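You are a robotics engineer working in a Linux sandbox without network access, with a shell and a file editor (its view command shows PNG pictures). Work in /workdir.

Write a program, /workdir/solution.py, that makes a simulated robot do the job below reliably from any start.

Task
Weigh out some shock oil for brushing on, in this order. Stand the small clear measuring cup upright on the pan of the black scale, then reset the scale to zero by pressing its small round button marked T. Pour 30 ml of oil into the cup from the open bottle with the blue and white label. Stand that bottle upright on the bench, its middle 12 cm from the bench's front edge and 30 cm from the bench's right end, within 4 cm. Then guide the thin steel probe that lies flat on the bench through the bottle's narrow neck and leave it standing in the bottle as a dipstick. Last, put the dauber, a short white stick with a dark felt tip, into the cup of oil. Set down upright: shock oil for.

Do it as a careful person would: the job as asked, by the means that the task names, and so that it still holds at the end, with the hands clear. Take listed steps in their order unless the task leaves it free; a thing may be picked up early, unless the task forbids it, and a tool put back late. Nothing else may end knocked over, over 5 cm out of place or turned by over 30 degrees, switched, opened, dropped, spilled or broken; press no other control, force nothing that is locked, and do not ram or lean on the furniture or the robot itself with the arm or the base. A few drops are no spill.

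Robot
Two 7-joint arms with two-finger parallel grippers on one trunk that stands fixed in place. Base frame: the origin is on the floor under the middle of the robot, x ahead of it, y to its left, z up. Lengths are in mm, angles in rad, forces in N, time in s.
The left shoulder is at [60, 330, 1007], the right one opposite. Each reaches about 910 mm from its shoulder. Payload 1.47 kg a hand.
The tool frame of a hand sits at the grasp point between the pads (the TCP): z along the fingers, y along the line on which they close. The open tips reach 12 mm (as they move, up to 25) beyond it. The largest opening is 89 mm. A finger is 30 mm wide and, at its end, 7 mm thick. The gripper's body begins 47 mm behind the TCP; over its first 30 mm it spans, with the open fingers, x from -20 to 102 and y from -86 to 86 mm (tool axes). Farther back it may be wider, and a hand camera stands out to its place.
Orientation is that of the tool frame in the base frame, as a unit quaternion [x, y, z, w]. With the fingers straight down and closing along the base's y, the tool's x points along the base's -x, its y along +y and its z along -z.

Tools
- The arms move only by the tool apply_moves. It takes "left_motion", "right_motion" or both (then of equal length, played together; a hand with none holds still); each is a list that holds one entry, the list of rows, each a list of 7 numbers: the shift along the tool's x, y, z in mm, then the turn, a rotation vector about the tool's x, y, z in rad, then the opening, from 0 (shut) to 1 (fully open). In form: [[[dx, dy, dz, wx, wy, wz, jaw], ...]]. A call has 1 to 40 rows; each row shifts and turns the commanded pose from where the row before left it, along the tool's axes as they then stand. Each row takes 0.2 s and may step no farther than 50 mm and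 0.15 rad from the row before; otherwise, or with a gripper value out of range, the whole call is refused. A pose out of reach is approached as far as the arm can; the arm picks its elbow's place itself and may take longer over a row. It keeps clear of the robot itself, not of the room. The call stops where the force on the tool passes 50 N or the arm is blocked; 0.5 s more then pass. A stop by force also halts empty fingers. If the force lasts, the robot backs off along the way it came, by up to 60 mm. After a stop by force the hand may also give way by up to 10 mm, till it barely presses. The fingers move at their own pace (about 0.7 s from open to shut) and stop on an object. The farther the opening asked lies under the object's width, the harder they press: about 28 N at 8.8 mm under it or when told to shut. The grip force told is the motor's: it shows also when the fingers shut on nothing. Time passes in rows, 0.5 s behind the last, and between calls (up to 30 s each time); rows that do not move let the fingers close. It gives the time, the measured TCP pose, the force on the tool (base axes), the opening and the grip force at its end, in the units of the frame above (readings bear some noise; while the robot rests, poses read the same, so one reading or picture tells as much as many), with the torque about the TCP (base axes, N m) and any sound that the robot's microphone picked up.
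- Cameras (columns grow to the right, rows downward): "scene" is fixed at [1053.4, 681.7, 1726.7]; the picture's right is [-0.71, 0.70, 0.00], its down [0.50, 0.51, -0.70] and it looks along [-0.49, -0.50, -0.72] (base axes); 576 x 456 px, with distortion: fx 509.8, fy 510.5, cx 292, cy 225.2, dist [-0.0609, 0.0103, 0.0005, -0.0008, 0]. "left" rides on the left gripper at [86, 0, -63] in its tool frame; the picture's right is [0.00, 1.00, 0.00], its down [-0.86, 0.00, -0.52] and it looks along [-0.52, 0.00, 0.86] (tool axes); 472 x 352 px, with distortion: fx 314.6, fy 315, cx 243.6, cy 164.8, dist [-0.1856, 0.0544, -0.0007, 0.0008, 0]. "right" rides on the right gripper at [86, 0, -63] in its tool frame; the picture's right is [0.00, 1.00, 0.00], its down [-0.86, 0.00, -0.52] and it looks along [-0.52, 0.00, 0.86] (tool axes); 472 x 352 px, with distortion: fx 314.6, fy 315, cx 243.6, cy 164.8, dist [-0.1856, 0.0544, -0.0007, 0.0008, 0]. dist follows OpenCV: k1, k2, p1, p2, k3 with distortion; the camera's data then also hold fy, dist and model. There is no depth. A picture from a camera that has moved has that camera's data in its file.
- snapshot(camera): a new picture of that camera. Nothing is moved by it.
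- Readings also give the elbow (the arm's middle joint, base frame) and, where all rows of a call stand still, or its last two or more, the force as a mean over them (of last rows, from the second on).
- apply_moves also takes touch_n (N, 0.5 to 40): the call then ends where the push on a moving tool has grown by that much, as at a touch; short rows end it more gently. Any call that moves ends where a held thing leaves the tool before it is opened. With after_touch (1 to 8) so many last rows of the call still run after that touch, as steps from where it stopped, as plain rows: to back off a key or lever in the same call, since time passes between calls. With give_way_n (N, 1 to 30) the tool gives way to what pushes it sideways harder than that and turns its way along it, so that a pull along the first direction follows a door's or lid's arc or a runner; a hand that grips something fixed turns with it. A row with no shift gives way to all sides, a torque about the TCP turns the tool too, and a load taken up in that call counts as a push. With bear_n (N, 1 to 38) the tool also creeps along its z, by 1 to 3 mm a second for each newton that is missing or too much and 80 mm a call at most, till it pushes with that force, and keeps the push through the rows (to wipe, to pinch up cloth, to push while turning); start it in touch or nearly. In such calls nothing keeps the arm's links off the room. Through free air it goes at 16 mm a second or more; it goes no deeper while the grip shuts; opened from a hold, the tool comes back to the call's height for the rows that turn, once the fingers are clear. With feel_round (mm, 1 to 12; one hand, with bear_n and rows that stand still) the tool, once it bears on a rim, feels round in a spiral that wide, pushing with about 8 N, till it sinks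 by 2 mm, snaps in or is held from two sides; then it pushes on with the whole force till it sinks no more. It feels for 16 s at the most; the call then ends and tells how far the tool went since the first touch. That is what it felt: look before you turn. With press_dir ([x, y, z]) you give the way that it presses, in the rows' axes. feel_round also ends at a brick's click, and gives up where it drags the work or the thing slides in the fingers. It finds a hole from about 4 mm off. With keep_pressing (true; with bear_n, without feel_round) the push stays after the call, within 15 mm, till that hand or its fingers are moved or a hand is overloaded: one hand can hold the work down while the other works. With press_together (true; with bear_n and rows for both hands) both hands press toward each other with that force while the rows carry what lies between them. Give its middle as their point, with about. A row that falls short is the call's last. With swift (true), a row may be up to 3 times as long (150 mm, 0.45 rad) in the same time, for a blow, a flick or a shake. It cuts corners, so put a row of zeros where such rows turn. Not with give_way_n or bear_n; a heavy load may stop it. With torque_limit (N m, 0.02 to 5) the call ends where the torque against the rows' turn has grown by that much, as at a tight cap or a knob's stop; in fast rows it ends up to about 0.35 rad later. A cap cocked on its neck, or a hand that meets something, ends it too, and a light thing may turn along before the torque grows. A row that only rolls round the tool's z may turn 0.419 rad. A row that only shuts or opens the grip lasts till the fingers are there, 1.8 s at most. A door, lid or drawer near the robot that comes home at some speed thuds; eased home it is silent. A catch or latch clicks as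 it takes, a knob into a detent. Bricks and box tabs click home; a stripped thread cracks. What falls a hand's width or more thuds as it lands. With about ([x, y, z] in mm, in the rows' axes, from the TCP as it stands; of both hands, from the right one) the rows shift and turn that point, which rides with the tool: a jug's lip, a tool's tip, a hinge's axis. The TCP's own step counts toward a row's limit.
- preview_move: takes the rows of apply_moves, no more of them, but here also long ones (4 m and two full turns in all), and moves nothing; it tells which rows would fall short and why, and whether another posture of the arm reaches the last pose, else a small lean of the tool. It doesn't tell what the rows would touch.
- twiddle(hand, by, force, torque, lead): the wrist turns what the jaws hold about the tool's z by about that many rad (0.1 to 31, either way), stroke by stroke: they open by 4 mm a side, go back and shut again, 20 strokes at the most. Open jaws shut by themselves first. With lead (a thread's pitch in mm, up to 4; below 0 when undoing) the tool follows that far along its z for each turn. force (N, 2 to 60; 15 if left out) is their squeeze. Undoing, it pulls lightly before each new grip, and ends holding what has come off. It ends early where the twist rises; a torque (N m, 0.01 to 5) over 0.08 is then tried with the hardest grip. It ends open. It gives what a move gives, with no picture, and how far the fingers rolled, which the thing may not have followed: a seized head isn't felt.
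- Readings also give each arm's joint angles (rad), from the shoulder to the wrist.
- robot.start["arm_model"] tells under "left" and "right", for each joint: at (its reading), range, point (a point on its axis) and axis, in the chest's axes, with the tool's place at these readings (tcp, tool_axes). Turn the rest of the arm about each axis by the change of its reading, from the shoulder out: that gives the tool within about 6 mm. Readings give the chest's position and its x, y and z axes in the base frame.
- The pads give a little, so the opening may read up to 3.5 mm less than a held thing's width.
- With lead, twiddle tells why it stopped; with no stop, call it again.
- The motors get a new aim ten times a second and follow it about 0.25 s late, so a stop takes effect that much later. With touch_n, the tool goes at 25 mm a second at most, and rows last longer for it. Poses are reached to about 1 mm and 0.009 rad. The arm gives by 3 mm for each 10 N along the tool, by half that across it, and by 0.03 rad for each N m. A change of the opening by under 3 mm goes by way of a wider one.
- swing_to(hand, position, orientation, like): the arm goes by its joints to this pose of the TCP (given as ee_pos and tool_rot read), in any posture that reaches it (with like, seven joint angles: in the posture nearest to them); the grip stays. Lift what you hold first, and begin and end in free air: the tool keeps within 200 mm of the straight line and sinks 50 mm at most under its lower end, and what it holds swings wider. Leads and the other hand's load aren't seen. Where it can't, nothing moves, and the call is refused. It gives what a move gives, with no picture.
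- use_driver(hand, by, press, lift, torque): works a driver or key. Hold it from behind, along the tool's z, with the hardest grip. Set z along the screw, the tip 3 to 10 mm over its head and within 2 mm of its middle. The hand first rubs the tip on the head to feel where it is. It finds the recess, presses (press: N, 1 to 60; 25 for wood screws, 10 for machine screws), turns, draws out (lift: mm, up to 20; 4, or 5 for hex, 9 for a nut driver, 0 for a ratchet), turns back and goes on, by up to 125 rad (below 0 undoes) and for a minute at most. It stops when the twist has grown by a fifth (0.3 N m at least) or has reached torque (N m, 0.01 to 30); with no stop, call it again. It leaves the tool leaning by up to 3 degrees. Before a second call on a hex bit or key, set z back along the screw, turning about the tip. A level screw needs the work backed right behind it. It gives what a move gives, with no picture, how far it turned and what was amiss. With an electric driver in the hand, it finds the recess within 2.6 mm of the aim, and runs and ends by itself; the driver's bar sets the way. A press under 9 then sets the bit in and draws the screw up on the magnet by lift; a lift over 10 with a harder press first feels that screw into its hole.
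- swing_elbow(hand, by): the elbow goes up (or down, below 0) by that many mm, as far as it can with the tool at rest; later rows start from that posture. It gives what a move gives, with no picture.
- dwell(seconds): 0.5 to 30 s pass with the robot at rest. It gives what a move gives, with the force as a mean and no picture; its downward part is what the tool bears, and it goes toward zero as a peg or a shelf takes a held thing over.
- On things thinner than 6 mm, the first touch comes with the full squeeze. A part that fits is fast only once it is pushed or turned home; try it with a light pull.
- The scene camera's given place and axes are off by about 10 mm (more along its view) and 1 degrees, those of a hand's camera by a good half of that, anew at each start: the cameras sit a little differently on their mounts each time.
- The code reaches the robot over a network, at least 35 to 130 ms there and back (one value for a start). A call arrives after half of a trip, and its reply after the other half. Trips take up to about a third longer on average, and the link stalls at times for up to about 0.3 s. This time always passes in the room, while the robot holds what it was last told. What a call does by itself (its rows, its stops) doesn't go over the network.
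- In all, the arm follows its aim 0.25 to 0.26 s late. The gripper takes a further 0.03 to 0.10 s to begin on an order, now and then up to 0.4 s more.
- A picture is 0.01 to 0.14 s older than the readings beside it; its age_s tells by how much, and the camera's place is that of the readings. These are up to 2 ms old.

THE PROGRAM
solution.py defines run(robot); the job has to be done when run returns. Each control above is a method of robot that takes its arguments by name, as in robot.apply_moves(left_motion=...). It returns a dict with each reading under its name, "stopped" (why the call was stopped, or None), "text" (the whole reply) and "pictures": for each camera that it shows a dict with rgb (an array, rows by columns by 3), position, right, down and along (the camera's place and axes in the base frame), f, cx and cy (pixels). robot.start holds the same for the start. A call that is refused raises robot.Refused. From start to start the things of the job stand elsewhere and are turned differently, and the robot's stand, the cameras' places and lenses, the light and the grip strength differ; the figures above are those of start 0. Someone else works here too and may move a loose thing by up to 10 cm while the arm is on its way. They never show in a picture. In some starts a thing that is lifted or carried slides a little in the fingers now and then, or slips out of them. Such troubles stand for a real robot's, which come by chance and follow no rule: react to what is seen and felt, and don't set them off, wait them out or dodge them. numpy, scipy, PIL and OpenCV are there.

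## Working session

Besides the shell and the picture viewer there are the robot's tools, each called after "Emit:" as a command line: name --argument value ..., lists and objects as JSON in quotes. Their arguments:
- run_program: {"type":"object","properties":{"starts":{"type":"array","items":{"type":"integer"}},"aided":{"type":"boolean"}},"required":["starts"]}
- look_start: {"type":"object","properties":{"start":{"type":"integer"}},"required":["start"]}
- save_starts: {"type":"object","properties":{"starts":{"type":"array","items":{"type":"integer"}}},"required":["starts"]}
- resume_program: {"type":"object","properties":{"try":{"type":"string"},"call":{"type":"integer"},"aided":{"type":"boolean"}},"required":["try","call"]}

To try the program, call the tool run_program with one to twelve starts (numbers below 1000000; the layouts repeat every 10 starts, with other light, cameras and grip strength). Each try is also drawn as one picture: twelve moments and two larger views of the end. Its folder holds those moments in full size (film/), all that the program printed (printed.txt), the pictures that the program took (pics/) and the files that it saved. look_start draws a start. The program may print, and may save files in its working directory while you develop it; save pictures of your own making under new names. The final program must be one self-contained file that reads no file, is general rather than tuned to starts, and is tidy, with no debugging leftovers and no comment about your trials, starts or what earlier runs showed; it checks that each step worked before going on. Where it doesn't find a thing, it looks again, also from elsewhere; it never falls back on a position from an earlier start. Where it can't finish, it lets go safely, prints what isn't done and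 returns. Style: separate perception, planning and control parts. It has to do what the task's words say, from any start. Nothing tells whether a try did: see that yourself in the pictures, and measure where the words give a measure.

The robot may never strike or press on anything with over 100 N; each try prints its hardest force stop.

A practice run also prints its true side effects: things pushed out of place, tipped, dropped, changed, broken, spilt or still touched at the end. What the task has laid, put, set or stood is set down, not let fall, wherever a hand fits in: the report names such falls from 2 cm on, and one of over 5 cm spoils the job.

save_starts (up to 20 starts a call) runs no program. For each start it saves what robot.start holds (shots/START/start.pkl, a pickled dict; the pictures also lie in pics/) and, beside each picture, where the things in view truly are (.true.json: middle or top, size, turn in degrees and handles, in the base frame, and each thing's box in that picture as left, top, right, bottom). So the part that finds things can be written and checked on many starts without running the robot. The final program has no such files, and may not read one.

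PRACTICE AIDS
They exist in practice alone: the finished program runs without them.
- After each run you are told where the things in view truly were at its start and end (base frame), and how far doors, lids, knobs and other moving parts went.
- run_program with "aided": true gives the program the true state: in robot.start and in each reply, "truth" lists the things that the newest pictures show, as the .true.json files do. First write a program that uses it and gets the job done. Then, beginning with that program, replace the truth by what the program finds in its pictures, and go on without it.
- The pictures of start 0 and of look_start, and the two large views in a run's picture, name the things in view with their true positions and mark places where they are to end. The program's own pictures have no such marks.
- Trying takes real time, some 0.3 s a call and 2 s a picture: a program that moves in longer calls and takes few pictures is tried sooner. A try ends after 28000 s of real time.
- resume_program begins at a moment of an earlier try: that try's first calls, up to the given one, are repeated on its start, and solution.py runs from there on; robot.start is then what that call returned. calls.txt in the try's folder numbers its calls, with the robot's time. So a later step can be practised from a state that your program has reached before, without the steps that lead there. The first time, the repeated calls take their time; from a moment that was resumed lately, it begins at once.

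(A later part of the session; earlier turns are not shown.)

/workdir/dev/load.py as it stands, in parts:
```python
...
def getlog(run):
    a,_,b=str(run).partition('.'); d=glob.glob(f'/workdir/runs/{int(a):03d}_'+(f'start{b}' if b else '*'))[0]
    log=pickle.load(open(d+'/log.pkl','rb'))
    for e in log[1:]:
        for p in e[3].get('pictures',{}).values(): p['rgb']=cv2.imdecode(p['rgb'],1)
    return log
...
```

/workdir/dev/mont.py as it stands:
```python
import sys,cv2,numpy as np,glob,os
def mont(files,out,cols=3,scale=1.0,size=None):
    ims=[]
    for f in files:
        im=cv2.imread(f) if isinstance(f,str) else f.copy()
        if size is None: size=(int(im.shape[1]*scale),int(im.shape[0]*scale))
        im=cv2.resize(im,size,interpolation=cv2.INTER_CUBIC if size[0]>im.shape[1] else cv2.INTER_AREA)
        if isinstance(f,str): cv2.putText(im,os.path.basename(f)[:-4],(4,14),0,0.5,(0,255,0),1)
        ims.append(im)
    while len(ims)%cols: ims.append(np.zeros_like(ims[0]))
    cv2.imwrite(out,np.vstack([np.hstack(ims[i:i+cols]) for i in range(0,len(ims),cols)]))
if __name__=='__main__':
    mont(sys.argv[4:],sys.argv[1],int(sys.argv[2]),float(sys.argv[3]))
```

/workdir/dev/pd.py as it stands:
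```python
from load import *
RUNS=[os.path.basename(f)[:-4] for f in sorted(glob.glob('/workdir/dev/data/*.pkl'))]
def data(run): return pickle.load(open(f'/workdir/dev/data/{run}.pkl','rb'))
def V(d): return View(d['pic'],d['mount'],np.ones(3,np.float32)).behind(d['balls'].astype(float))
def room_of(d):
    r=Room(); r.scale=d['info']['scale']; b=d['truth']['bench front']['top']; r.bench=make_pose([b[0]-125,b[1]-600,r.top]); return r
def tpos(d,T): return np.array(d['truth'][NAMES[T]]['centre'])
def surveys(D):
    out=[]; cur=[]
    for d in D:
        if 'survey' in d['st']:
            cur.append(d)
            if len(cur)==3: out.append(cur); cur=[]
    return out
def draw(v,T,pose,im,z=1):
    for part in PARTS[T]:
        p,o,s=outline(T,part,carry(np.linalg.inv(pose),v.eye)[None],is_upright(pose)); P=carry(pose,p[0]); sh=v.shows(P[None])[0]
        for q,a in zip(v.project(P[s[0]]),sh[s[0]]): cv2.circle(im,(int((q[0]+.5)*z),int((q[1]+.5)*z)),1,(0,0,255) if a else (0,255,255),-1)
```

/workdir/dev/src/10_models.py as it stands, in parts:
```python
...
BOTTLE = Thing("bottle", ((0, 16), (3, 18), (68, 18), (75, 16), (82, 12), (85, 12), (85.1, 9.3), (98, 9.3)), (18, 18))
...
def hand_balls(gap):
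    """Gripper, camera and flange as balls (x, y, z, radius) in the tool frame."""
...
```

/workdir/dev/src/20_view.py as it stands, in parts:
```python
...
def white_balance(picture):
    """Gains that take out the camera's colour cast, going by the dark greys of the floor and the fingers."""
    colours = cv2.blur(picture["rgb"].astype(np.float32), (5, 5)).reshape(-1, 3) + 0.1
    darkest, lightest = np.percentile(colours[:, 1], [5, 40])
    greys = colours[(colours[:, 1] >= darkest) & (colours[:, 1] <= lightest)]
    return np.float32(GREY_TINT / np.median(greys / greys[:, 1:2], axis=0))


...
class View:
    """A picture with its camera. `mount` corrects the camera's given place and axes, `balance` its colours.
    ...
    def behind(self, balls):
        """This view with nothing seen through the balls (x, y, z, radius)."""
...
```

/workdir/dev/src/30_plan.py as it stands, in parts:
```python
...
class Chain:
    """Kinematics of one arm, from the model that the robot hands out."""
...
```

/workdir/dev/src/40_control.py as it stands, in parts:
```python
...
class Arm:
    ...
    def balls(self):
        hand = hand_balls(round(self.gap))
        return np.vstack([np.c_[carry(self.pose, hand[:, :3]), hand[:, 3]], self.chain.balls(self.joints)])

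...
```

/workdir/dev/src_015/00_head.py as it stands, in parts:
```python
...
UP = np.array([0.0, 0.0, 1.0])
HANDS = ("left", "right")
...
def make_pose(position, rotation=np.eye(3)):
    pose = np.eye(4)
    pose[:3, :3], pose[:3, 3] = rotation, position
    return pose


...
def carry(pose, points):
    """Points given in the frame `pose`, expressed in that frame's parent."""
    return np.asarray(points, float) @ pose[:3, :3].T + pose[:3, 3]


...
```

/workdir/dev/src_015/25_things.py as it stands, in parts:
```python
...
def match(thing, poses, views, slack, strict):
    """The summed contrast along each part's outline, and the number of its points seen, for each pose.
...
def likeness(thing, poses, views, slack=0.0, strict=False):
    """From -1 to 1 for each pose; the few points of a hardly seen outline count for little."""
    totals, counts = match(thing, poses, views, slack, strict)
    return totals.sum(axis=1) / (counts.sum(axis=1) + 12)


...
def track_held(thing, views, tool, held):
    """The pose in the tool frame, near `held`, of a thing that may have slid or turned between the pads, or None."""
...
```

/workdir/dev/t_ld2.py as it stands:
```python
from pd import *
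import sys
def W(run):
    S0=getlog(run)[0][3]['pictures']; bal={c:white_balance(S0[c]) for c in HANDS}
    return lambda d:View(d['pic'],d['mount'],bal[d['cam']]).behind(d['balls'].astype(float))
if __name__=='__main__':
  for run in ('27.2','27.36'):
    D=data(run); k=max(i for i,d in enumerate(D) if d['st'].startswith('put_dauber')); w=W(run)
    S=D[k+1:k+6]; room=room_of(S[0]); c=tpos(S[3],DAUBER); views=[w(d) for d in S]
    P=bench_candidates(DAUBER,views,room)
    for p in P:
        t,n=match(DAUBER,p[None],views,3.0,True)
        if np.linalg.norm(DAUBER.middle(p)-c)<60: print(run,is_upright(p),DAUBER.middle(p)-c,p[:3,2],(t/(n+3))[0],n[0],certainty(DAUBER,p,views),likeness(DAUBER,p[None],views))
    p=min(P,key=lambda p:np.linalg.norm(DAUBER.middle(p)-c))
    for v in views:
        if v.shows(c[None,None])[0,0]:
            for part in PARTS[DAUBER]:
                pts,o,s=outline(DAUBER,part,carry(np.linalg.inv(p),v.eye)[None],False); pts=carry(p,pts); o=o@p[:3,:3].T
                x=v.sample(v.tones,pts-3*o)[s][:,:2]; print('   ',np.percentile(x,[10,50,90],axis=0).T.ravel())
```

View /workdir/tmp/m.png

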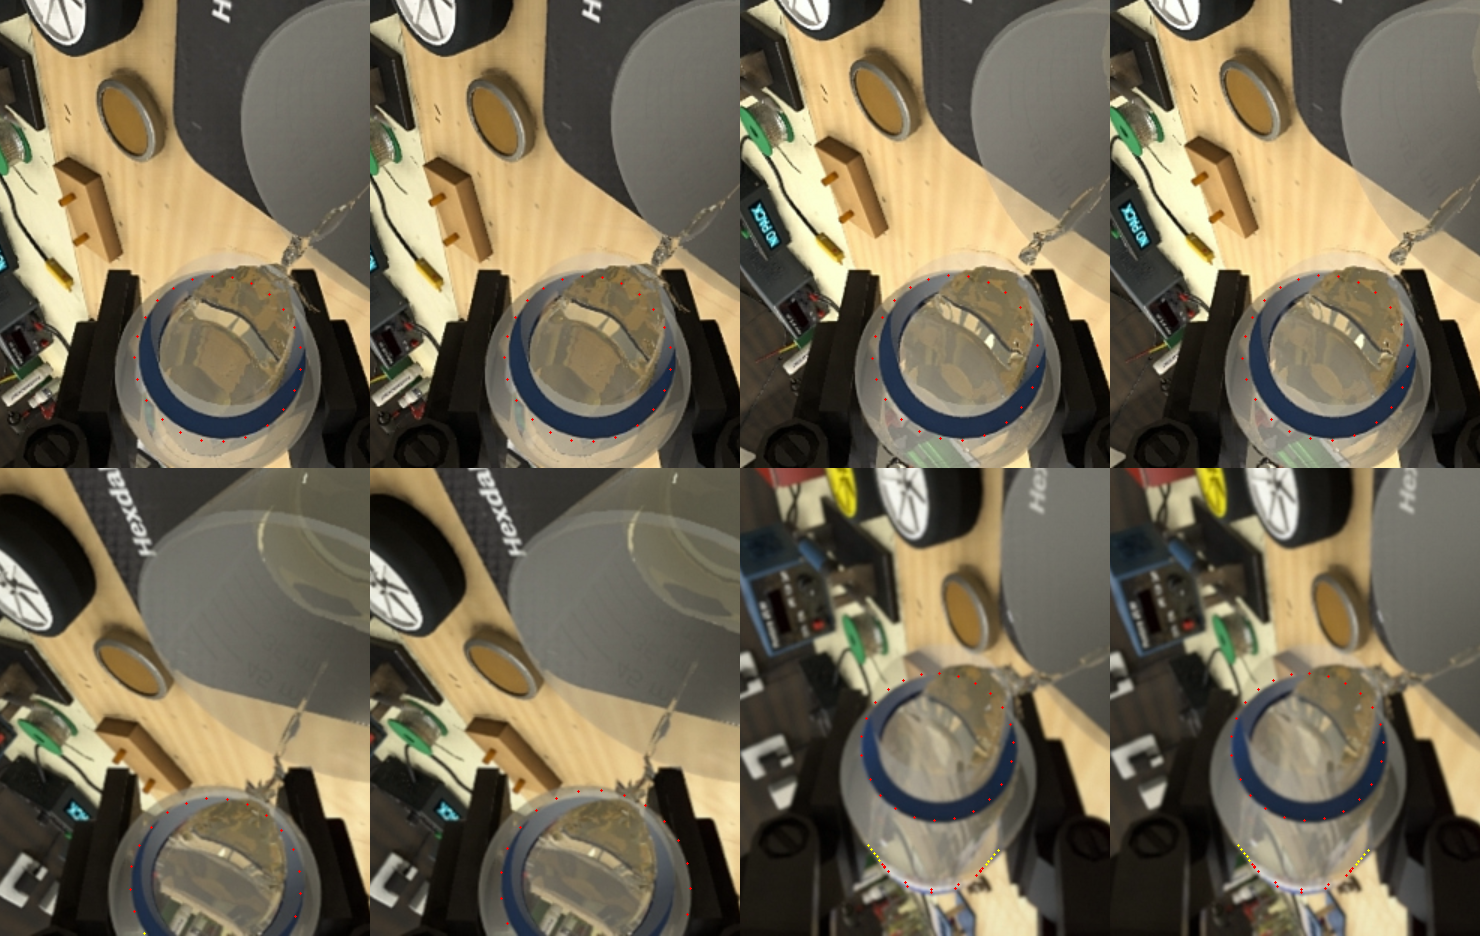

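```bash
cd /workdir/dev; export OMP_NUM_THREADS=1 OPENBLAS_NUM_THREADS=1; cat > t_hb2.py <<'EOF'
from t_ld2 import *
import load
cv2.setNumThreads(1)
def one(run):
    log=getlog(run); b=log[0][3]; chest=make_pose(b["chest position"], np.array(b["chest axes"]).T); C={h:Chain(b['arm_model'][h],chest) for h in HANDS}; bal={c:white_balance(b['pictures'][c]) for c in HANDS}
    def view(i):
        n,st,k,r,info=log[i]; balls=[]; c=k['camera']
        for h in HANDS:
            hb=hand_balls(round(info['gap'][h])); balls+=[np.c_[carry(info['pose'][h],hb[:,:3]),hb[:,3]],C[h].balls(info['joints'][h])]
        return View(r['pictures'][c],info['mount'][c],bal[c]).behind(np.vstack(balls))
    out=[]; ids=[i for i,e in enumerate(log) if e[0]=='snapshot' and 'tilt_bottle' in e[1] and e[2]['camera'] in e[4]['load']][1:]
    for i in ids[::2]:
        info=log[i][4]; (h,(_,pose,_)),=info['load'].items(); a,w=view(i),view(i+1); tool=info['pose'][h]; lip=carry(pose,98*UP); row=[]
        for vs in ([a],[a,w]):
            p=track_held(BOTTLE,vs,tool,pose); row.append(99 if p is None else np.linalg.norm(carry(p,98*UP)-lip))
        out.append(row+[likeness(BOTTLE,(tool@pose)[None],[a,w],1.0)[0],match(BOTTLE,(tool@pose)[None],[w],1.0,False)[1].sum()])
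    out=np.array(out); print(run,'one',np.sort(out[:,0])[-3:],'both',np.sort(out[:,1])[-3:],'prior min',out[:,2].min().round(2),'pts',out[:,3].min(),out[:,3].max(),flush=True)
if __name__=='__main__':
    from multiprocessing import Pool
    with Pool(2) as P: P.map(one,sys.argv[1:],chunksize=1)
EOF
time python t_hb2.py 20.22 20.19 26.135 26.128 26.158 26.27 26.108 26.14 29.50 29.51 29.52 29.53 29.54 29.55 29.56 29.57 29.58 29.59
```

```text
20.19 one [0.   0.95 1.07] both [0.   0.95 1.07] prior min 0.26 pts 0.0 14.0
20.22 one [7.22 7.23 7.56] both [1.78 2.   2.39] prior min 0.14 pts 16.0 31.0
26.128 one [0.   1.5  2.15] both [0.   1.42 3.12] prior min 0.17 pts 3.0 20.0
26.135 one [4.11 5.57 6.17] both [2.84 3.17 3.18] prior min 0.21 pts 9.0 28.0
26.158 one [0. 0. 0.] both [0. 0. 0.] prior min 0.25 pts 11.0 28.0
26.27 one [3.8  3.8  5.31] both [2.46 2.47 2.73] prior min 0.25 pts 21.0 29.0
26.108 one [1.52 1.87 2.3 ] both [0.   0.88 1.52] prior min 0.34 pts 8.0 24.0
26.14 one [1.19 1.3  1.44] both [1.19 1.3  1.44] prior min 0.27 pts 0.0 12.0
29.50 one [1.29 1.51 1.66] both [1.21 1.29 1.33] prior min 0.22 pts 14.0 24.0
29.51 one [1.58 1.58 2.01] both [1.58 1.68 2.04] prior min 0.23 pts 0.0 12.0
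29.52 one [0.   0.   0.79] both [0.   0.   0.79] prior min 0.28 pts 0.0 22.0
29.53 one [0.5  1.08 1.31] both [0.  0.  1.6] prior min 0.28 pts 17.0 24.0
29.54 one [0.   0.78 0.85] both [0.   0.78 0.82] prior min 0.29 pts 0.0 14.0
29.55 one [5.41 5.48 5.67] both [5.42 5.48 5.67] prior min 0.06 pts 0.0 15.0
29.56 one [1.22 2.01 2.21] both [2.01 2.44 2.91] prior min 0.12 pts 8.0 17.0
29.57 one [0. 0. 0.] both [0. 0. 0.] prior min 0.27 pts 18.0 30.0
29.59 one [0.47 0.51 0.82] both [0.47 0.51 0.82] prior min 0.28 pts 0.0 16.0
29.58 one [0. 0. 0.] both [0.   0.75 3.76] prior min 0.32 pts 11.0 27.0
real	2m42.902s
user	5m9.942s
sys	0m9.985s
```

```bash
cd /workdir/dev; ls; wc -l src/*.py; cat src/60_job.py
```

```text
calls.py
cam0.py
data
dbg.py
e1.py
e2.py
e3.py
e4.py
e5.py
e6.py
e7.py
ed.py
lib0.py
load.py
mk.sh
mkdata.py
mont.py
pd.py
sh2.py
show.py
src
src_015
stub.py
swings.pkl
t_all.py
t_b.py
t_c.py
t_c2.py
t_cache.py
t_cal.py
t_cert.py
t_cert2.py
t_cert3.py
t_cup.py
t_dig0.py
t_dig1.py
t_dig2.py
t_disp.py
t_dm.py
t_dm2.py
t_exp.py
t_f.py
t_false.py
t_first.py
t_fp.py
t_g.py
t_g2.py
t_h.py
t_h2.py
t_hand.py
t_hb.py
t_hb2.py
t_in.py
t_kin.py
t_l3.py
t_ld.py
t_ld2.py
t_ld3.py
t_ld4.py
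t_ld5.py
t_ly.py
t_ly2.py
t_mg.py
t_p.py
t_p2.py
t_plan.py
t_pour.py
t_pr.py
t_probe.py
t_prof.py
t_r.py
t_r2.py
t_r3.py
t_s1.py
t_s2.py
t_s3.py
t_s4.py
t_s5.py
t_s6.py
t_s7.py
t_s8.py
t_sc.py
t_seat.py
t_sv.py
t_sv2.py
t_sw2.py
t_sw3.py
t_swing.py
t_th.py
t_th2.py
t_tr.py
t_v.py
t_wb.py
t_x.py
   94 src/00_head.py
   88 src/10_models.py
  137 src/20_view.py
   99 src/22_scale.py
   79 src/23_digits.py
   34 src/24_bench.py
  335 src/25_things.py
  286 src/30_plan.py
  236 src/32_steps.py
  120 src/40_control.py
  256 src/50_skills.py
  191 src/60_job.py
 1955 total


# ======================================================================================
# The job
# ======================================================================================

OIL_GRAMS = 30 * 0.97         # 30 ml of silicone shock oil
BOTTLE_PLACE = (120, 300, 0)  # from the bench's front edge and from its right end
NECK_LOOKS = (Look(-15, 30, 200), Look(20, 30, 200))
CUP_LOOK = Look(15, 10, 230)
MOST_MISHAPS = 10
MOST_REPEATS = 3              # of one and the same mishap


class Job(Worker):

    def __init__(self, robot):
        super().__init__(robot)
        self.calibrated = self.zeroed = False

    def steps_left(self):
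        """The steps that are not done, in their order, by what is known of the room."""
        room = self.room

        def stands(thing, frame, reach, place=(0, 0, 0)):
            pose = room.things.get(thing)
            return (pose is not None and frame is not None and is_upright(pose)
                    and np.linalg.norm((pose[:3, 3] - carry(frame, place))[:2]) < reach)

        steps = ((self.stand_cup_on_pan, stands(CUP, room.scale, 30, PAN)),
                 (self.reset_scale, self.zeroed),
                 (self.pour_oil, self.has_enough_oil()),
                 (self.stand_bottle, stands(BOTTLE, room.bench, 25, BOTTLE_PLACE)),
                 (self.stand_probe_in_bottle, stands(PROBE, room.things.get(BOTTLE), 45)),
                 (self.put_dauber_in_cup, stands(DAUBER, room.things.get(CUP), 14)))
        return [step for step, done in steps if not done]

    def has_enough_oil(self):
        return self.oil > OIL_GRAMS - 2

    def work(self):
        """Do the steps that are left; each ends with a check of its outcome."""
        if not self.calibrated:
            self.find_scale()
            self.calibrated = True
        self.survey()
        while steps := self.steps_left():
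            steps[0]()
            if steps[0] in self.steps_left():
                raise Trouble(f"this step did not work: {describe(steps[0])}")
            self.park()

    def wind_up(self):
        if self.room.scale is not None:
            self.free_hands()
            self.park()

    def stand_cup_on_pan(self):
        pan = carry(self.room.scale, PAN)
        plan = functools.partial(plan_set_downs, foot=pan, hover=30)
        arm = self.pick(CUP, plan)
        self.bring(arm, plan)
        self.check_load(arm, [self.view(arm)])
        self.stand(arm, pan)
        self.let_go(arm)
        self.zeroed = self.oil > 0
        self.park()
        self.confirm(CUP, [self.look_at_scale(self.nearest(carry(self.room.scale, TARE_BUTTON)))])

    def reset_scale(self):
        button = carry(self.room.scale, TARE_BUTTON)
        arm = self.nearest(button)
        arm.opening = 0.0
        start, close = self.travel(arm, plan_presses(self.mover(arm), button), "the tare button").corners
        arm.move(close, step=20)
        arm.trim(close)
        self.tare = CUP_GRAMS
        pressed = arm.touch(-UP, 12, force=5)
        arm.move(start, step=20)
        view = self.look_at_scale(arm)
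        self.confirm(CUP, [view])
        self.zeroed = pressed and read_scale(view, self.room.scale) == 0

    def pour_oil(self):
        if not is_upright(self.room.things[BOTTLE]):
            self.stand_bottle()
        arm = self.pick(BOTTLE, plan_pours)
        watcher = self.other(arm)
        way = self.bring(arm, plan_pours)
        swept = Cloud(self.mover(arm).swept(arm.joints, way.corners))
        view = self.look_at_scale(watcher, other=swept)
        for _ in range(4):
            self.confirm(CUP, [view])
            self.check_load(arm, [self.view(arm), view])
            self.tilt_bottle(arm, watcher, way.pour)
            arm.wait(1.5)
            view = self.view(watcher)
            if read_scale(view, self.room.scale) is None:
                view = self.look_at_scale(watcher, other=swept)
            self.oil = read_scale(view, self.room.scale)
            if self.has_enough_oil():
                break

    def tilt_bottle(self, arm, watcher, pour):
        """Tilt steadily until the scale shows enough oil or something is amiss, and come back upright."""
        cup, tilt = self.room.things[CUP], 60.0
        arm.move(*pour.sweep(arm.load, cup, 0, tilt))
        try:
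            self.check_load(arm, [self.view(arm), self.view(watcher)])
            lip = carry(arm.load.pose, BOTTLE.height * UP)
            while tilt < min(pour.STEEPEST, 93 + 0.4 * self.oil):  # beyond this the oil is not reaching the scale
                held = track_held(BOTTLE, [self.view(arm)], arm.pose, arm.load.pose)
                grams = read_scale(self.view(watcher), self.room.scale)
                if held is None or np.linalg.norm(carry(held, BOTTLE.height * UP) - lip) > 8 or grams is None:
                    break
                self.oil = grams
                if grams + 1 > OIL_GRAMS - 0.5:  # about a gram is still on its way
                    break
                tilt += 2.0 if grams == 0 and tilt < 72 else 1.0 if grams < 15 else 0.6
                arm.pass_through([pour.pose(arm.load, cup, tilt)])
        finally:
            arm.move(*pour.sweep(arm.load, cup, tilt, 0, 6)[1:])

    def stand_bottle(self):
        place = carry(self.room.bench, BOTTLE_PLACE)
        plan = functools.partial(plan_set_downs, foot=place, hover=45)
        arm = next((arm for arm in self.arms if arm.load), None) or self.pick(BOTTLE, plan)
        self.bring(arm, plan)
        self.check_load(arm, [self.view(arm)])
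        self.stand(arm, place)
        self.let_go(arm)
        self.confirm(BOTTLE, [self.view(arm)])

    def stand_probe_in_bottle(self):
        def inside(height):
            return self.room.things[BOTTLE][:3, 3] + (3 + height) * UP

        plan = functools.partial(plan_set_downs, foot=inside(0), hover=125, into=(BOTTLE,))
        arm = self.pick(PROBE, plan)
        watcher = self.other(arm)
        self.bring(arm, plan)
        spread = np.outer([-30, 0, 50], UP)
        views = [self.look(watcher, inside(110), wish, spread, skip=(BOTTLE,)) for wish in reversed(NECK_LOOKS)]
        self.confirm(BOTTLE, views)
        self.check_load(arm, views)
        for height in (BOTTLE.height + 5, BOTTLE.height - 23):
            goal = upright(arm.load, inside(height), tool_yaw(arm.aim))
            arm.move(goal, step=4, touch_n=2.5)
            arm.trim(goal)
        self.stand(arm, inside(0))
        self.let_go(arm)
        self.confirm_seated(PROBE, [self.view(watcher)])

    def put_dauber_in_cup(self):
        def inside(height):
            return self.room.things[CUP][:3, 3] + (2 + height) * UP

        plan = functools.partial(plan_set_downs, foot=inside(0), hover=70, into=(CUP,))
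        arm = self.pick(DAUBER, plan)
        watcher = self.other(arm)
        self.bring(arm, plan)
        view = self.look(watcher, inside(50), CUP_LOOK, np.outer([-40, 0, 50], UP), skip=(CUP,))
        self.confirm(CUP, [view])
        self.check_load(arm, [view, self.view(arm)])
        arm.move(upright(arm.load, inside(CUP.height + 10), tool_yaw(arm.aim)), step=10)
        self.stand(arm, inside(0))
        self.let_go(arm)
        self.park()
        view = self.look_at_scale(watcher)
        self.confirm_seated(DAUBER, [view])
        if read_scale(view, self.room.scale) < self.oil + 3:
            raise Trouble("the dauber's weight does not show on the scale")


def describe(step):
    return step.__name__.replace("_", " ")


def run(robot):
    job, mishaps = Job(robot), []
    for _ in range(MOST_MISHAPS + 2):
        try:
            job.wind_up()
            if len(mishaps) <= MOST_MISHAPS and all(mishaps.count(each) < MOST_REPEATS for each in mishaps):
                job.work()
            break
        except (Trouble, robot.Refused) as trouble:
            mishaps.append(str(trouble))
            print(f"Mishap: {trouble}.")
    left = job.steps_left()
    print(f"Not done: {', '.join(map(describe, left))}." if left else f"Done, with {job.oil} g of oil in the cup.")
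```

```bash
cd /workdir/dev; cat src/00_head.py src/10_models.py src/20_view.py src/22_scale.py
```

```text
"""Weigh out 30 ml of shock oil, then stand the probe in the bottle and the dauber in the cup.

The file has five parts: models of the things, perception, planning, control, and the job.
Lengths are in mm, forces in N, and angles in radians unless a name says degrees.
A pose is a 4 x 4 matrix in the robot's base frame.
"""
import copy
import functools
import itertools
from dataclasses import dataclass, replace

import cv2
import numpy as np
from scipy import ndimage
from scipy.optimize import least_squares, minimize
from scipy.spatial import cKDTree
from scipy.spatial.transform import Rotation

UP = np.array([0.0, 0.0, 1.0])
HANDS = ("left", "right")


class Trouble(Exception):
    """A step did not work out."""


def rating_of(rated):
    return rated[0]


# ======================================================================================
# Geometry
# ======================================================================================

def unit(vector):
    vector = np.asarray(vector, float)
    return vector / np.linalg.norm(vector, axis=-1, keepdims=True)


def heading(angle):
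    return np.array([np.cos(angle), np.sin(angle), 0.0])


def bearing(vector):
    return np.arctan2(vector[1], vector[0])


def turn(rotation_vector):
    return cv2.Rodrigues(np.asarray(rotation_vector, float))[0]


def turn_between(first, second):
    """Rotation vector, in the axes of `first`, that leads from one rotation to another."""
    return Rotation.from_matrix(first[:3, :3].T @ second[:3, :3]).as_rotvec()


def make_pose(position, rotation=np.eye(3)):
    pose = np.eye(4)
    pose[:3, :3], pose[:3, 3] = rotation, position
    return pose


def shifted(pose, shift):
    return make_pose(pose[:3, 3] + shift, pose[:3, :3])


def carry(pose, points):
    """Points given in the frame `pose`, expressed in that frame's parent."""
    return np.asarray(points, float) @ pose[:3, :3].T + pose[:3, 3]


def tool_axes(yaw, pitch, roll=0.0):
    """Fingers along `yaw`, dipping by `pitch`; without roll the hand's camera is on top."""
    along = np.cos(pitch) * heading(yaw) - np.sin(pitch) * UP
    top = np.sin(pitch) * heading(yaw) + np.cos(pitch) * UP
    return np.column_stack([top, np.cross(along, top), along]) @ turn([0, 0, roll])


def tool_yaw(pose):
    return bearing(np.cross(UP, pose[:3, 1]))


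def part_way(start, goal, share):
    position = start[:3, 3] + share * (goal[:3, 3] - start[:3, 3])
    return make_pose(position, start[:3, :3] @ turn(share * turn_between(start, goal)))


def steps_between(start, goal, step, angle):
    """Poses on the straight way from `start` (left out) to `goal`."""
    length, spin = np.linalg.norm(goal[:3, 3] - start[:3, 3]), np.linalg.norm(turn_between(start, goal))
    count = max(1, int(np.ceil(max(length / step, spin / angle) - 1e-9)))
    return [part_way(start, goal, i / count) for i in range(1, count)] + [goal]


# ======================================================================================
# Models of the things and of the hand
# ======================================================================================

@dataclass(frozen=True)
class Thing:
    """A thing that is round about its own z axis. Its frame lies in the middle of its foot."""
    name: str
    profile: tuple  # (height, radius) from the foot up
    lying: tuple    # how high its axis is at the foot and at the top when it lies

    @property
    def height(self):
        return self.profile[-1][0]

    def radius(self, height):
        return np.interp(height, *zip(*self.profile))

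    def middle(self, pose):
        return carry(pose, self.height / 2 * UP)

    @functools.cache
    def skin(self):
        """Points on the surface, in the thing's frame."""
        heights = np.linspace(0, self.height, int(self.height / 6) + 2)
        angles = np.linspace(0, 2 * np.pi, 16, endpoint=False)
        return np.array([self.radius(h) * heading(a) + h * UP for h in heights for a in angles])

    def balls(self, pose):
        heights = np.linspace(self.radius(0), self.height - self.radius(self.height), 12)
        return np.c_[carry(pose, np.outer(heights, UP)), self.radius(heights)]

    def distance(self, pose, points):
        local = (points - pose[:3, 3]) @ pose[:3, :3]
        aside = np.hypot(local[:, 0], local[:, 1]) - self.radius(local[:, 2])
        beyond = np.maximum(local[:, 2] - self.height, -local[:, 2])
        return np.hypot(np.maximum(aside, 0), np.maximum(beyond, 0)) + np.minimum(np.maximum(aside, beyond), 0)


CUP = Thing("cup", ((0, 18.5), (50, 25)), (18.5, 25))
BOTTLE = Thing("bottle", ((0, 16), (3, 18), (68, 18), (75, 16), (82, 12), (85, 12), (85.1, 9.3), (98, 9.3)), (18, 18))
DAUBER = Thing("dauber", ((0, 11), (14, 11), (14.1, 7), (70, 5)), (12, 6))
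PROBE = Thing("probe", ((0, 1), (5, 1.7), (78, 1.7), (82, 3.5), (150, 3.5)), (3, 3.5))  # its foot is its tip
THINGS = (BOTTLE, CUP, DAUBER, PROBE)
CUP_GRAMS = 8

# The scale's frame lies in the middle of its display; x leads to the pan, y to the left.
DISPLAY_SIZE = np.array([24.2, 60.2])
SCALE_HEIGHT = 18.0
SCALE_MIDDLE, SCALE_HALF = np.array([85.5, 0, -9]), np.array([110, 85, 9])
PAN = np.array([103.5, 0, 0])
TARE_BUTTON = np.array([0, -55.0, 3])

CLUTTER_HEIGHT = 20.0  # small things that lie about are allowed for everywhere on the bench
CROWDED_FROM = 335.0   # this far behind the display the bench is full of tall things

FULL_GAP = 89.0


def finger_reach(gap):
    """How far the fingertips stand out beyond the TCP; the fingers swing on 55 mm links."""
    return np.sqrt(55 ** 2 - (gap / 2 - 9) ** 2) - 30


def box_skin(low, high, spacing):
    counts = np.ceil(np.subtract(high, low) / spacing).astype(int) + 1
    grids = [np.linspace(*span) for span in zip(low, high, counts)]
    points = np.stack(np.meshgrid(*grids), -1).reshape(-1, 3)
    return points[np.any(np.isclose(points, low) | np.isclose(points, high), axis=1)]


@functools.cache
def hand_balls(gap):
    """Gripper, camera and flange as balls (x, y, z, radius) in the tool frame."""
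    tip, half = finger_reach(gap), gap / 2
    knuckle = np.array([0, 42 + 0.42 * gap, -38 - 0.3 * gap])
    finger = np.vstack([box_skin([-15, half, tip - 11], [15, half + 7, tip], 7.5),
                        box_skin([-15, half, tip - 40], [15, half + 13, tip - 11], 7.5)])
    links = np.vstack([np.linspace([0, half + 9, tip - 46], knuckle, 5), np.linspace(knuckle, [0, 42, -85], 5)])
    body = box_skin([-1, -51, -150], [1, 51, -47], [0.3, 9, 9])
    body[:, 0] *= np.interp(body[:, 2], [-150, -56, -47], [38, 28, 22])
    parts = [(finger, 0), (finger * [1, -1, 1], 0), (links, 11), (links * [1, -1, 1], 11), (body, 0),
             (box_skin([-58, -18, -118], [-33, 18, -80], 9), 0),
             (np.linspace([35, 0, -120], [80, 0, -88], 6), 8), (np.array([[90, 0, -78]]), 23),
             (np.linspace([0, 0, -165], [0, 0, -265], 6), 42)]
    return np.vstack([np.c_[points, np.full(len(points), radius)] for points, radius in parts])


# ======================================================================================
# Perception: cameras
# ======================================================================================

GREY_TINT = np.array([1.07, 1.0, 0.87])  # of grey things in the room's warm light
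WOOD_TINT = np.array([1.18, 1.0, 0.69])
WOOD_YELLOWNESS = 0.32                   # the least that the bench top has


def yellowness(rgb):
    return np.log((rgb[..., 0] + 10) / (rgb[..., 2] + 10))


def white_balance(picture):
    """Gains that take out the camera's colour cast, going by the dark greys of the floor and the fingers."""
    colours = cv2.blur(picture["rgb"].astype(np.float32), (5, 5)).reshape(-1, 3) + 0.1
    darkest, lightest = np.percentile(colours[:, 1], [5, 40])
    greys = colours[(colours[:, 1] >= darkest) & (colours[:, 1] <= lightest)]
    return np.float32(GREY_TINT / np.median(greys / greys[:, 1:2], axis=0))


def restore_highlights(rgb, burnt):
    """Work out burnt-out red and green from blue: as for wood where blue is like the wood's, else as for white."""
    red, green, blue = np.moveaxis(rgb + 0.1, -1, 0)
    woody = (yellowness(rgb) > WOOD_YELLOWNESS) & (green > 0.45 * np.percentile(green, 90)) | (burnt[..., 1] > 0.5)
    usual = np.median(blue[woody]) if woody.any() else 255
    tint = np.interp(blue / usual, (1.2, 1.4), (WOOD_TINT[2], GREY_TINT[2]))
    green = green + burnt[..., 1] * np.maximum(blue / tint - green, 0)
    tint = np.interp(blue / green, (WOOD_TINT[2], GREY_TINT[2]), (WOOD_TINT[0], GREY_TINT[0]))
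    red = red + burnt[..., 0] * np.maximum(green * tint - red, 0)
    return np.float32(np.dstack([red, green, blue]))


def wood_tones(tones):
    """Yellowness and log brightness of the bench top: as they are on the whole, and as they are round each pixel."""
    coarse = tones[4::8, 4::8]
    woody = (coarse[..., :1] > WOOD_YELLOWNESS) & (coarse[..., 1:] > np.percentile(coarse[..., 1], 90) - 0.8)
    local = usual = np.median(coarse[woody[..., 0]], axis=0) if woody.any() else np.float32([0.5, 5.3])
    for limits in ([0.15, 0.6], [0.06, 0.3]):
        weights = np.float32(woody & np.all(np.abs(coarse - local) < limits, axis=-1, keepdims=True))
        sums = cv2.GaussianBlur(np.dstack([weights * (coarse - usual), weights]), (0, 0), 5)
        local = usual + sums[..., :2] / (sums[..., 2:] + 0.02)
    return usual, cv2.resize(local, tones.shape[1::-1])


class View:
    """A picture with its camera. `mount` corrects the camera's given place and axes, `balance` its colours.

    `tones` holds for each pixel its yellowness and its log brightness, less those of the wood round it,
    how far the camera sees there, and whether it is burnt out.
    """

    def __init__(self, picture, mount=np.zeros(6), balance=None):
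        balance = white_balance(picture) if balance is None else balance
        self.rgb = picture["rgb"] * balance
        left, _, right = np.linalg.svd(np.column_stack([picture[axis] for axis in ("right", "down", "along")]))
        self.given = make_pose(picture["position"], left @ right)
        self.focal = np.array([picture["f"], picture.get("fy", picture["f"])])
        self.centre = np.array([picture["cx"], picture["cy"]])
        self.distortion = np.array(picture.get("dist", np.zeros(5)), float)
        smooth = cv2.GaussianBlur(self.rgb, (0, 0), 0.7)
        burnt = np.clip((smooth / balance - 244) / 8, 0, 1)
        smooth = restore_highlights(smooth, burnt)
        tones = np.dstack([yellowness(smooth), np.log(smooth[..., 1] + 10)])
        self.wood, local_wood = wood_tones(tones)
        sight = np.pad(np.full_like(tones[2:-2, 2:-2, 0], 5000), 2)
        self.tones = np.dstack([tones - local_wood, sight, burnt[..., 1]])
        self.remount(mount)

    def remount(self, mount):
        self.mount = mount
        self.pose = self.given @ make_pose(mount[:3], turn(mount[3:]))
        self.eye = self.pose[:3, 3]

    def project(self, points):
        local = (np.asarray(points, float) - self.eye) @ self.pose[:3, :3]
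        depth = np.maximum(local[..., 2], 1e-3)
        x, y = np.clip(local[..., 0] / depth, -9, 9), np.clip(local[..., 1] / depth, -9, 9)
        k1, k2, p1, p2, k3 = self.distortion
        square = np.minimum(x * x + y * y, 1.5)
        gain = 1 + square * (k1 + square * (k2 + square * k3))
        bent = [x * gain + 2 * p1 * x * y + p2 * (square + 2 * x * x),
                y * gain + 2 * p2 * x * y + p1 * (square + 2 * y * y)]
        return np.stack(bent, -1) * self.focal + self.centre

    def rays(self, pixels):
        matrix = np.array([[self.focal[0], 0, self.centre[0]], [0, self.focal[1], self.centre[1]], [0, 0, 1]])
        flat = cv2.undistortPointsIter(np.asarray(pixels, float).reshape(-1, 1, 2), matrix, self.distortion,
                                       None, None, (cv2.TERM_CRITERIA_COUNT, 15, 0)).reshape(-1, 2)
        return unit(np.c_[flat, np.ones(len(flat))] @ self.pose[:3, :3].T)

    def on_level(self, pixels, height):
        rays = self.rays(pixels)
        return self.eye + rays * (height - self.eye[2]) / rays[:, 2:]

    def pixel_size(self, point):
        return np.linalg.norm(point - self.eye) / self.focal[0]

    def sample(self, image, points):
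        """Values of `image` where a two-dimensional array of points shows; zero outside the picture."""
        return look_up(image, self.project(points))

    def behind(self, balls):
        """This view with nothing seen through the balls (x, y, z, radius)."""
        sight, depths = self.tones[..., 2].copy(), self.depth(balls[:, :3])
        pixels, radii = self.project(balls[:, :3]).astype(int).tolist(), np.maximum(balls[:, 3] + 2, 4.5)
        for i in np.argsort(-depths):
            if depths[i] > radii[i] + 20:
                cv2.circle(sight, pixels[i], int(radii[i] * self.focal[0] / depths[i]) + 1, depths[i], -1)
        view = copy.copy(self)
        view.tones = np.dstack([self.tones[..., :2], np.minimum(sight, self.tones[..., 2]), self.tones[..., 3]])
        return view

    def depth(self, points):
        return (points - self.eye) @ self.pose[:3, 2]

    def covers(self, points, margin):
        """True for the points that lie within about `margin` of the camera's field."""
        local = (points - self.eye) @ self.pose[:3, :3]
        return np.all(np.abs(local[:, :2]) < 1.15 * local[:, 2:] * self.centre / self.focal + margin, axis=1)

    def shows(self, points):
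        """True where a two-dimensional array of points is in the picture and not behind the robot."""
        depths = self.depth(points)
        return (depths > 15) & (self.sample(self.tones, points)[..., 2] > depths)


def look_up(image, pixels):
    pixels = pixels.astype(np.float32)
    return cv2.remap(image, pixels[..., 0], pixels[..., 1], cv2.INTER_LINEAR)


def level_grid(frame, xs, ys):
    """Points on the plane z = 0 of `frame`: rows go with `xs` and columns with `ys`."""
    x, y = np.meshgrid(xs, ys, indexing="ij")
    return carry(frame, np.stack([x, y, np.zeros_like(x)], -1))

# ======================================================================================
# Perception: the scale
# ======================================================================================

DISPLAY_SIDES = np.array([[1.0, 0, 0], [-1, 0, 0], [0, 1, 0], [0, -1, 0]])  # outward normals


@dataclass
class Sighting:
    """The scale's display in one view: its rough frame and points on its border."""
    view: View
    frame: np.ndarray
    pixels: np.ndarray
    normals: np.ndarray  # of the side that each pixel lies on, in the scale's frame


def trace_display(view, frame):
    """Find the bright-to-dark border of the display near where `frame` puts it."""
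    along = np.cross(UP, DISPLAY_SIDES)
    half = np.append(DISPLAY_SIZE / 2, 0)
    border = (DISPLAY_SIDES * half)[:, None] + np.linspace(-0.85, 0.85, 13)[:, None] * (along * half)[:, None]
    border, normals = border.reshape(-1, 3), np.repeat(DISPLAY_SIDES, 13, axis=0)
    pixels = view.project(carry(frame, border))
    tangents = unit(view.project(carry(frame, border + np.cross(UP, normals))) - pixels)
    across = tangents[:, ::-1] * [1, -1]
    across *= np.sign(np.sum(across * (view.project(carry(frame, border + normals)) - pixels), 1))[:, None]
    offsets = np.linspace(-5, 5, 101)
    lines = pixels[:, None] + offsets[:, None] * across[:, None]
    profiles = look_up(view.rgb[..., 1], lines)
    fall = -ndimage.gaussian_filter1d(profiles, 7, axis=1, order=1)
    steepest = fall[:, 20:-20].argmax(axis=1) + 20
    rows = np.arange(len(lines))
    crisp = ((profiles[rows, steepest - 20] > 1.6 * profiles[rows, steepest + 20])
             & (np.abs(steepest - 50) < 29) & view.shows(carry(frame, border + 3 * normals)[None])[0])
    return Sighting(view, frame, lines[rows, steepest][crisp], normals[crisp])


def find_display(view, heights):
    """Look for a bright, level rectangle of the display's shape, at a height within `heights`."""
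    smooth = cv2.GaussianBlur(view.rgb, (0, 0), 0.8)
    green, others = smooth[..., 1], smooth[..., [0, 2]].max(axis=2)
    levels = np.minimum(np.exp(view.wood[1]) * np.array([0.45, 0.62, 0.8]), 235)
    masks = [(green > level) & (green > tint * others) for level in levels for tint in (0.85, 0.95, 1.02)]
    best = None
    for mask in masks:
        for contour in cv2.findContours(mask.astype(np.uint8), cv2.RETR_LIST, cv2.CHAIN_APPROX_NONE)[0]:
            frame = display_frame(view, cv2.convexHull(contour), heights) if cv2.contourArea(contour) > 90 else None
            if frame is not None:
                sighting = trace_display(view, frame)
                if len(sighting.pixels) >= 36 and (best is None or len(sighting.pixels) > len(best.pixels)):
                    best = sighting
    return best


def display_frame(view, hull, heights):
    """The scale's frame if the outline `hull` can be that of its display, else None."""
    if view.rays(hull)[:, 2].max() > -0.25:
        return None
    outline = view.on_level(hull, np.mean(heights))[:, :2].astype(np.float32)
    middle, sides, degrees = cv2.minAreaRect(outline)
    if cv2.contourArea(outline) < 0.88 * sides[0] * sides[1] or not 2.15 < max(sides) / min(sides) < 2.95:
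        return None
    margin = 0.5 * view.pixel_size(np.append(middle, np.mean(heights)))
    place = view.eye + (np.append(middle, np.mean(heights)) - view.eye) * DISPLAY_SIZE[1] / (max(sides) + margin)
    if not heights[0] < place[2] < heights[1]:
        return None
    yaw = np.radians(degrees + (90 if sides[0] > sides[1] else 0))
    frame = make_pose(place, turn((yaw + np.pi * (np.cos(yaw) < 0)) * UP))  # the display faces the robot
    pan = view.sample(view.rgb, level_grid(frame, np.arange(32, 50, 3), np.arange(-60, 61, 10)))
    return frame if np.mean(yellowness(pan)) < 0.25 else None


def fit_scale(sightings, frame, mount=None):
    """Fit the scale's frame to the sightings of one camera.

    Without a `mount` that camera's mount is fitted as well; with one, the height of `frame` is kept.
    Returns the frame, the mount and the misfit in pixels.
    """
    def unpack(values):
        height = values[3] if mount is None else frame[2, 3]
        scale = make_pose([*values[:2], height], turn(values[2] / 100 * UP))
        return scale, values[5:] * [1, 1, 1, 0.01, 0.01, 0.01] if mount is None else mount

    def misfits(values):
        scale, trial = unpack(values)
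        errors = [values[4:5] / 2, values[5:] / 30]
        for sighting in sightings:
            view = sighting.view
            view.remount(trial)
            local = carry(np.linalg.inv(scale), view.on_level(sighting.pixels, scale[2, 3]))
            beyond = np.sum(local * sighting.normals, 1) - np.abs(sighting.normals[:, :2]) @ DISPLAY_SIZE / 2
            errors.append(beyond / view.pixel_size(scale[:3, 3]) - values[4])
        return np.concatenate(errors)

    guess = [*frame[:2, 3], 100 * bearing(frame[:3, 0]), frame[2, 3], 0] + [0] * (6 if mount is None else 0)
    result = least_squares(misfits, guess, loss="soft_l1", f_scale=0.3)
    return *unpack(result.x), np.percentile(np.abs(misfits(result.x)), 80)
```

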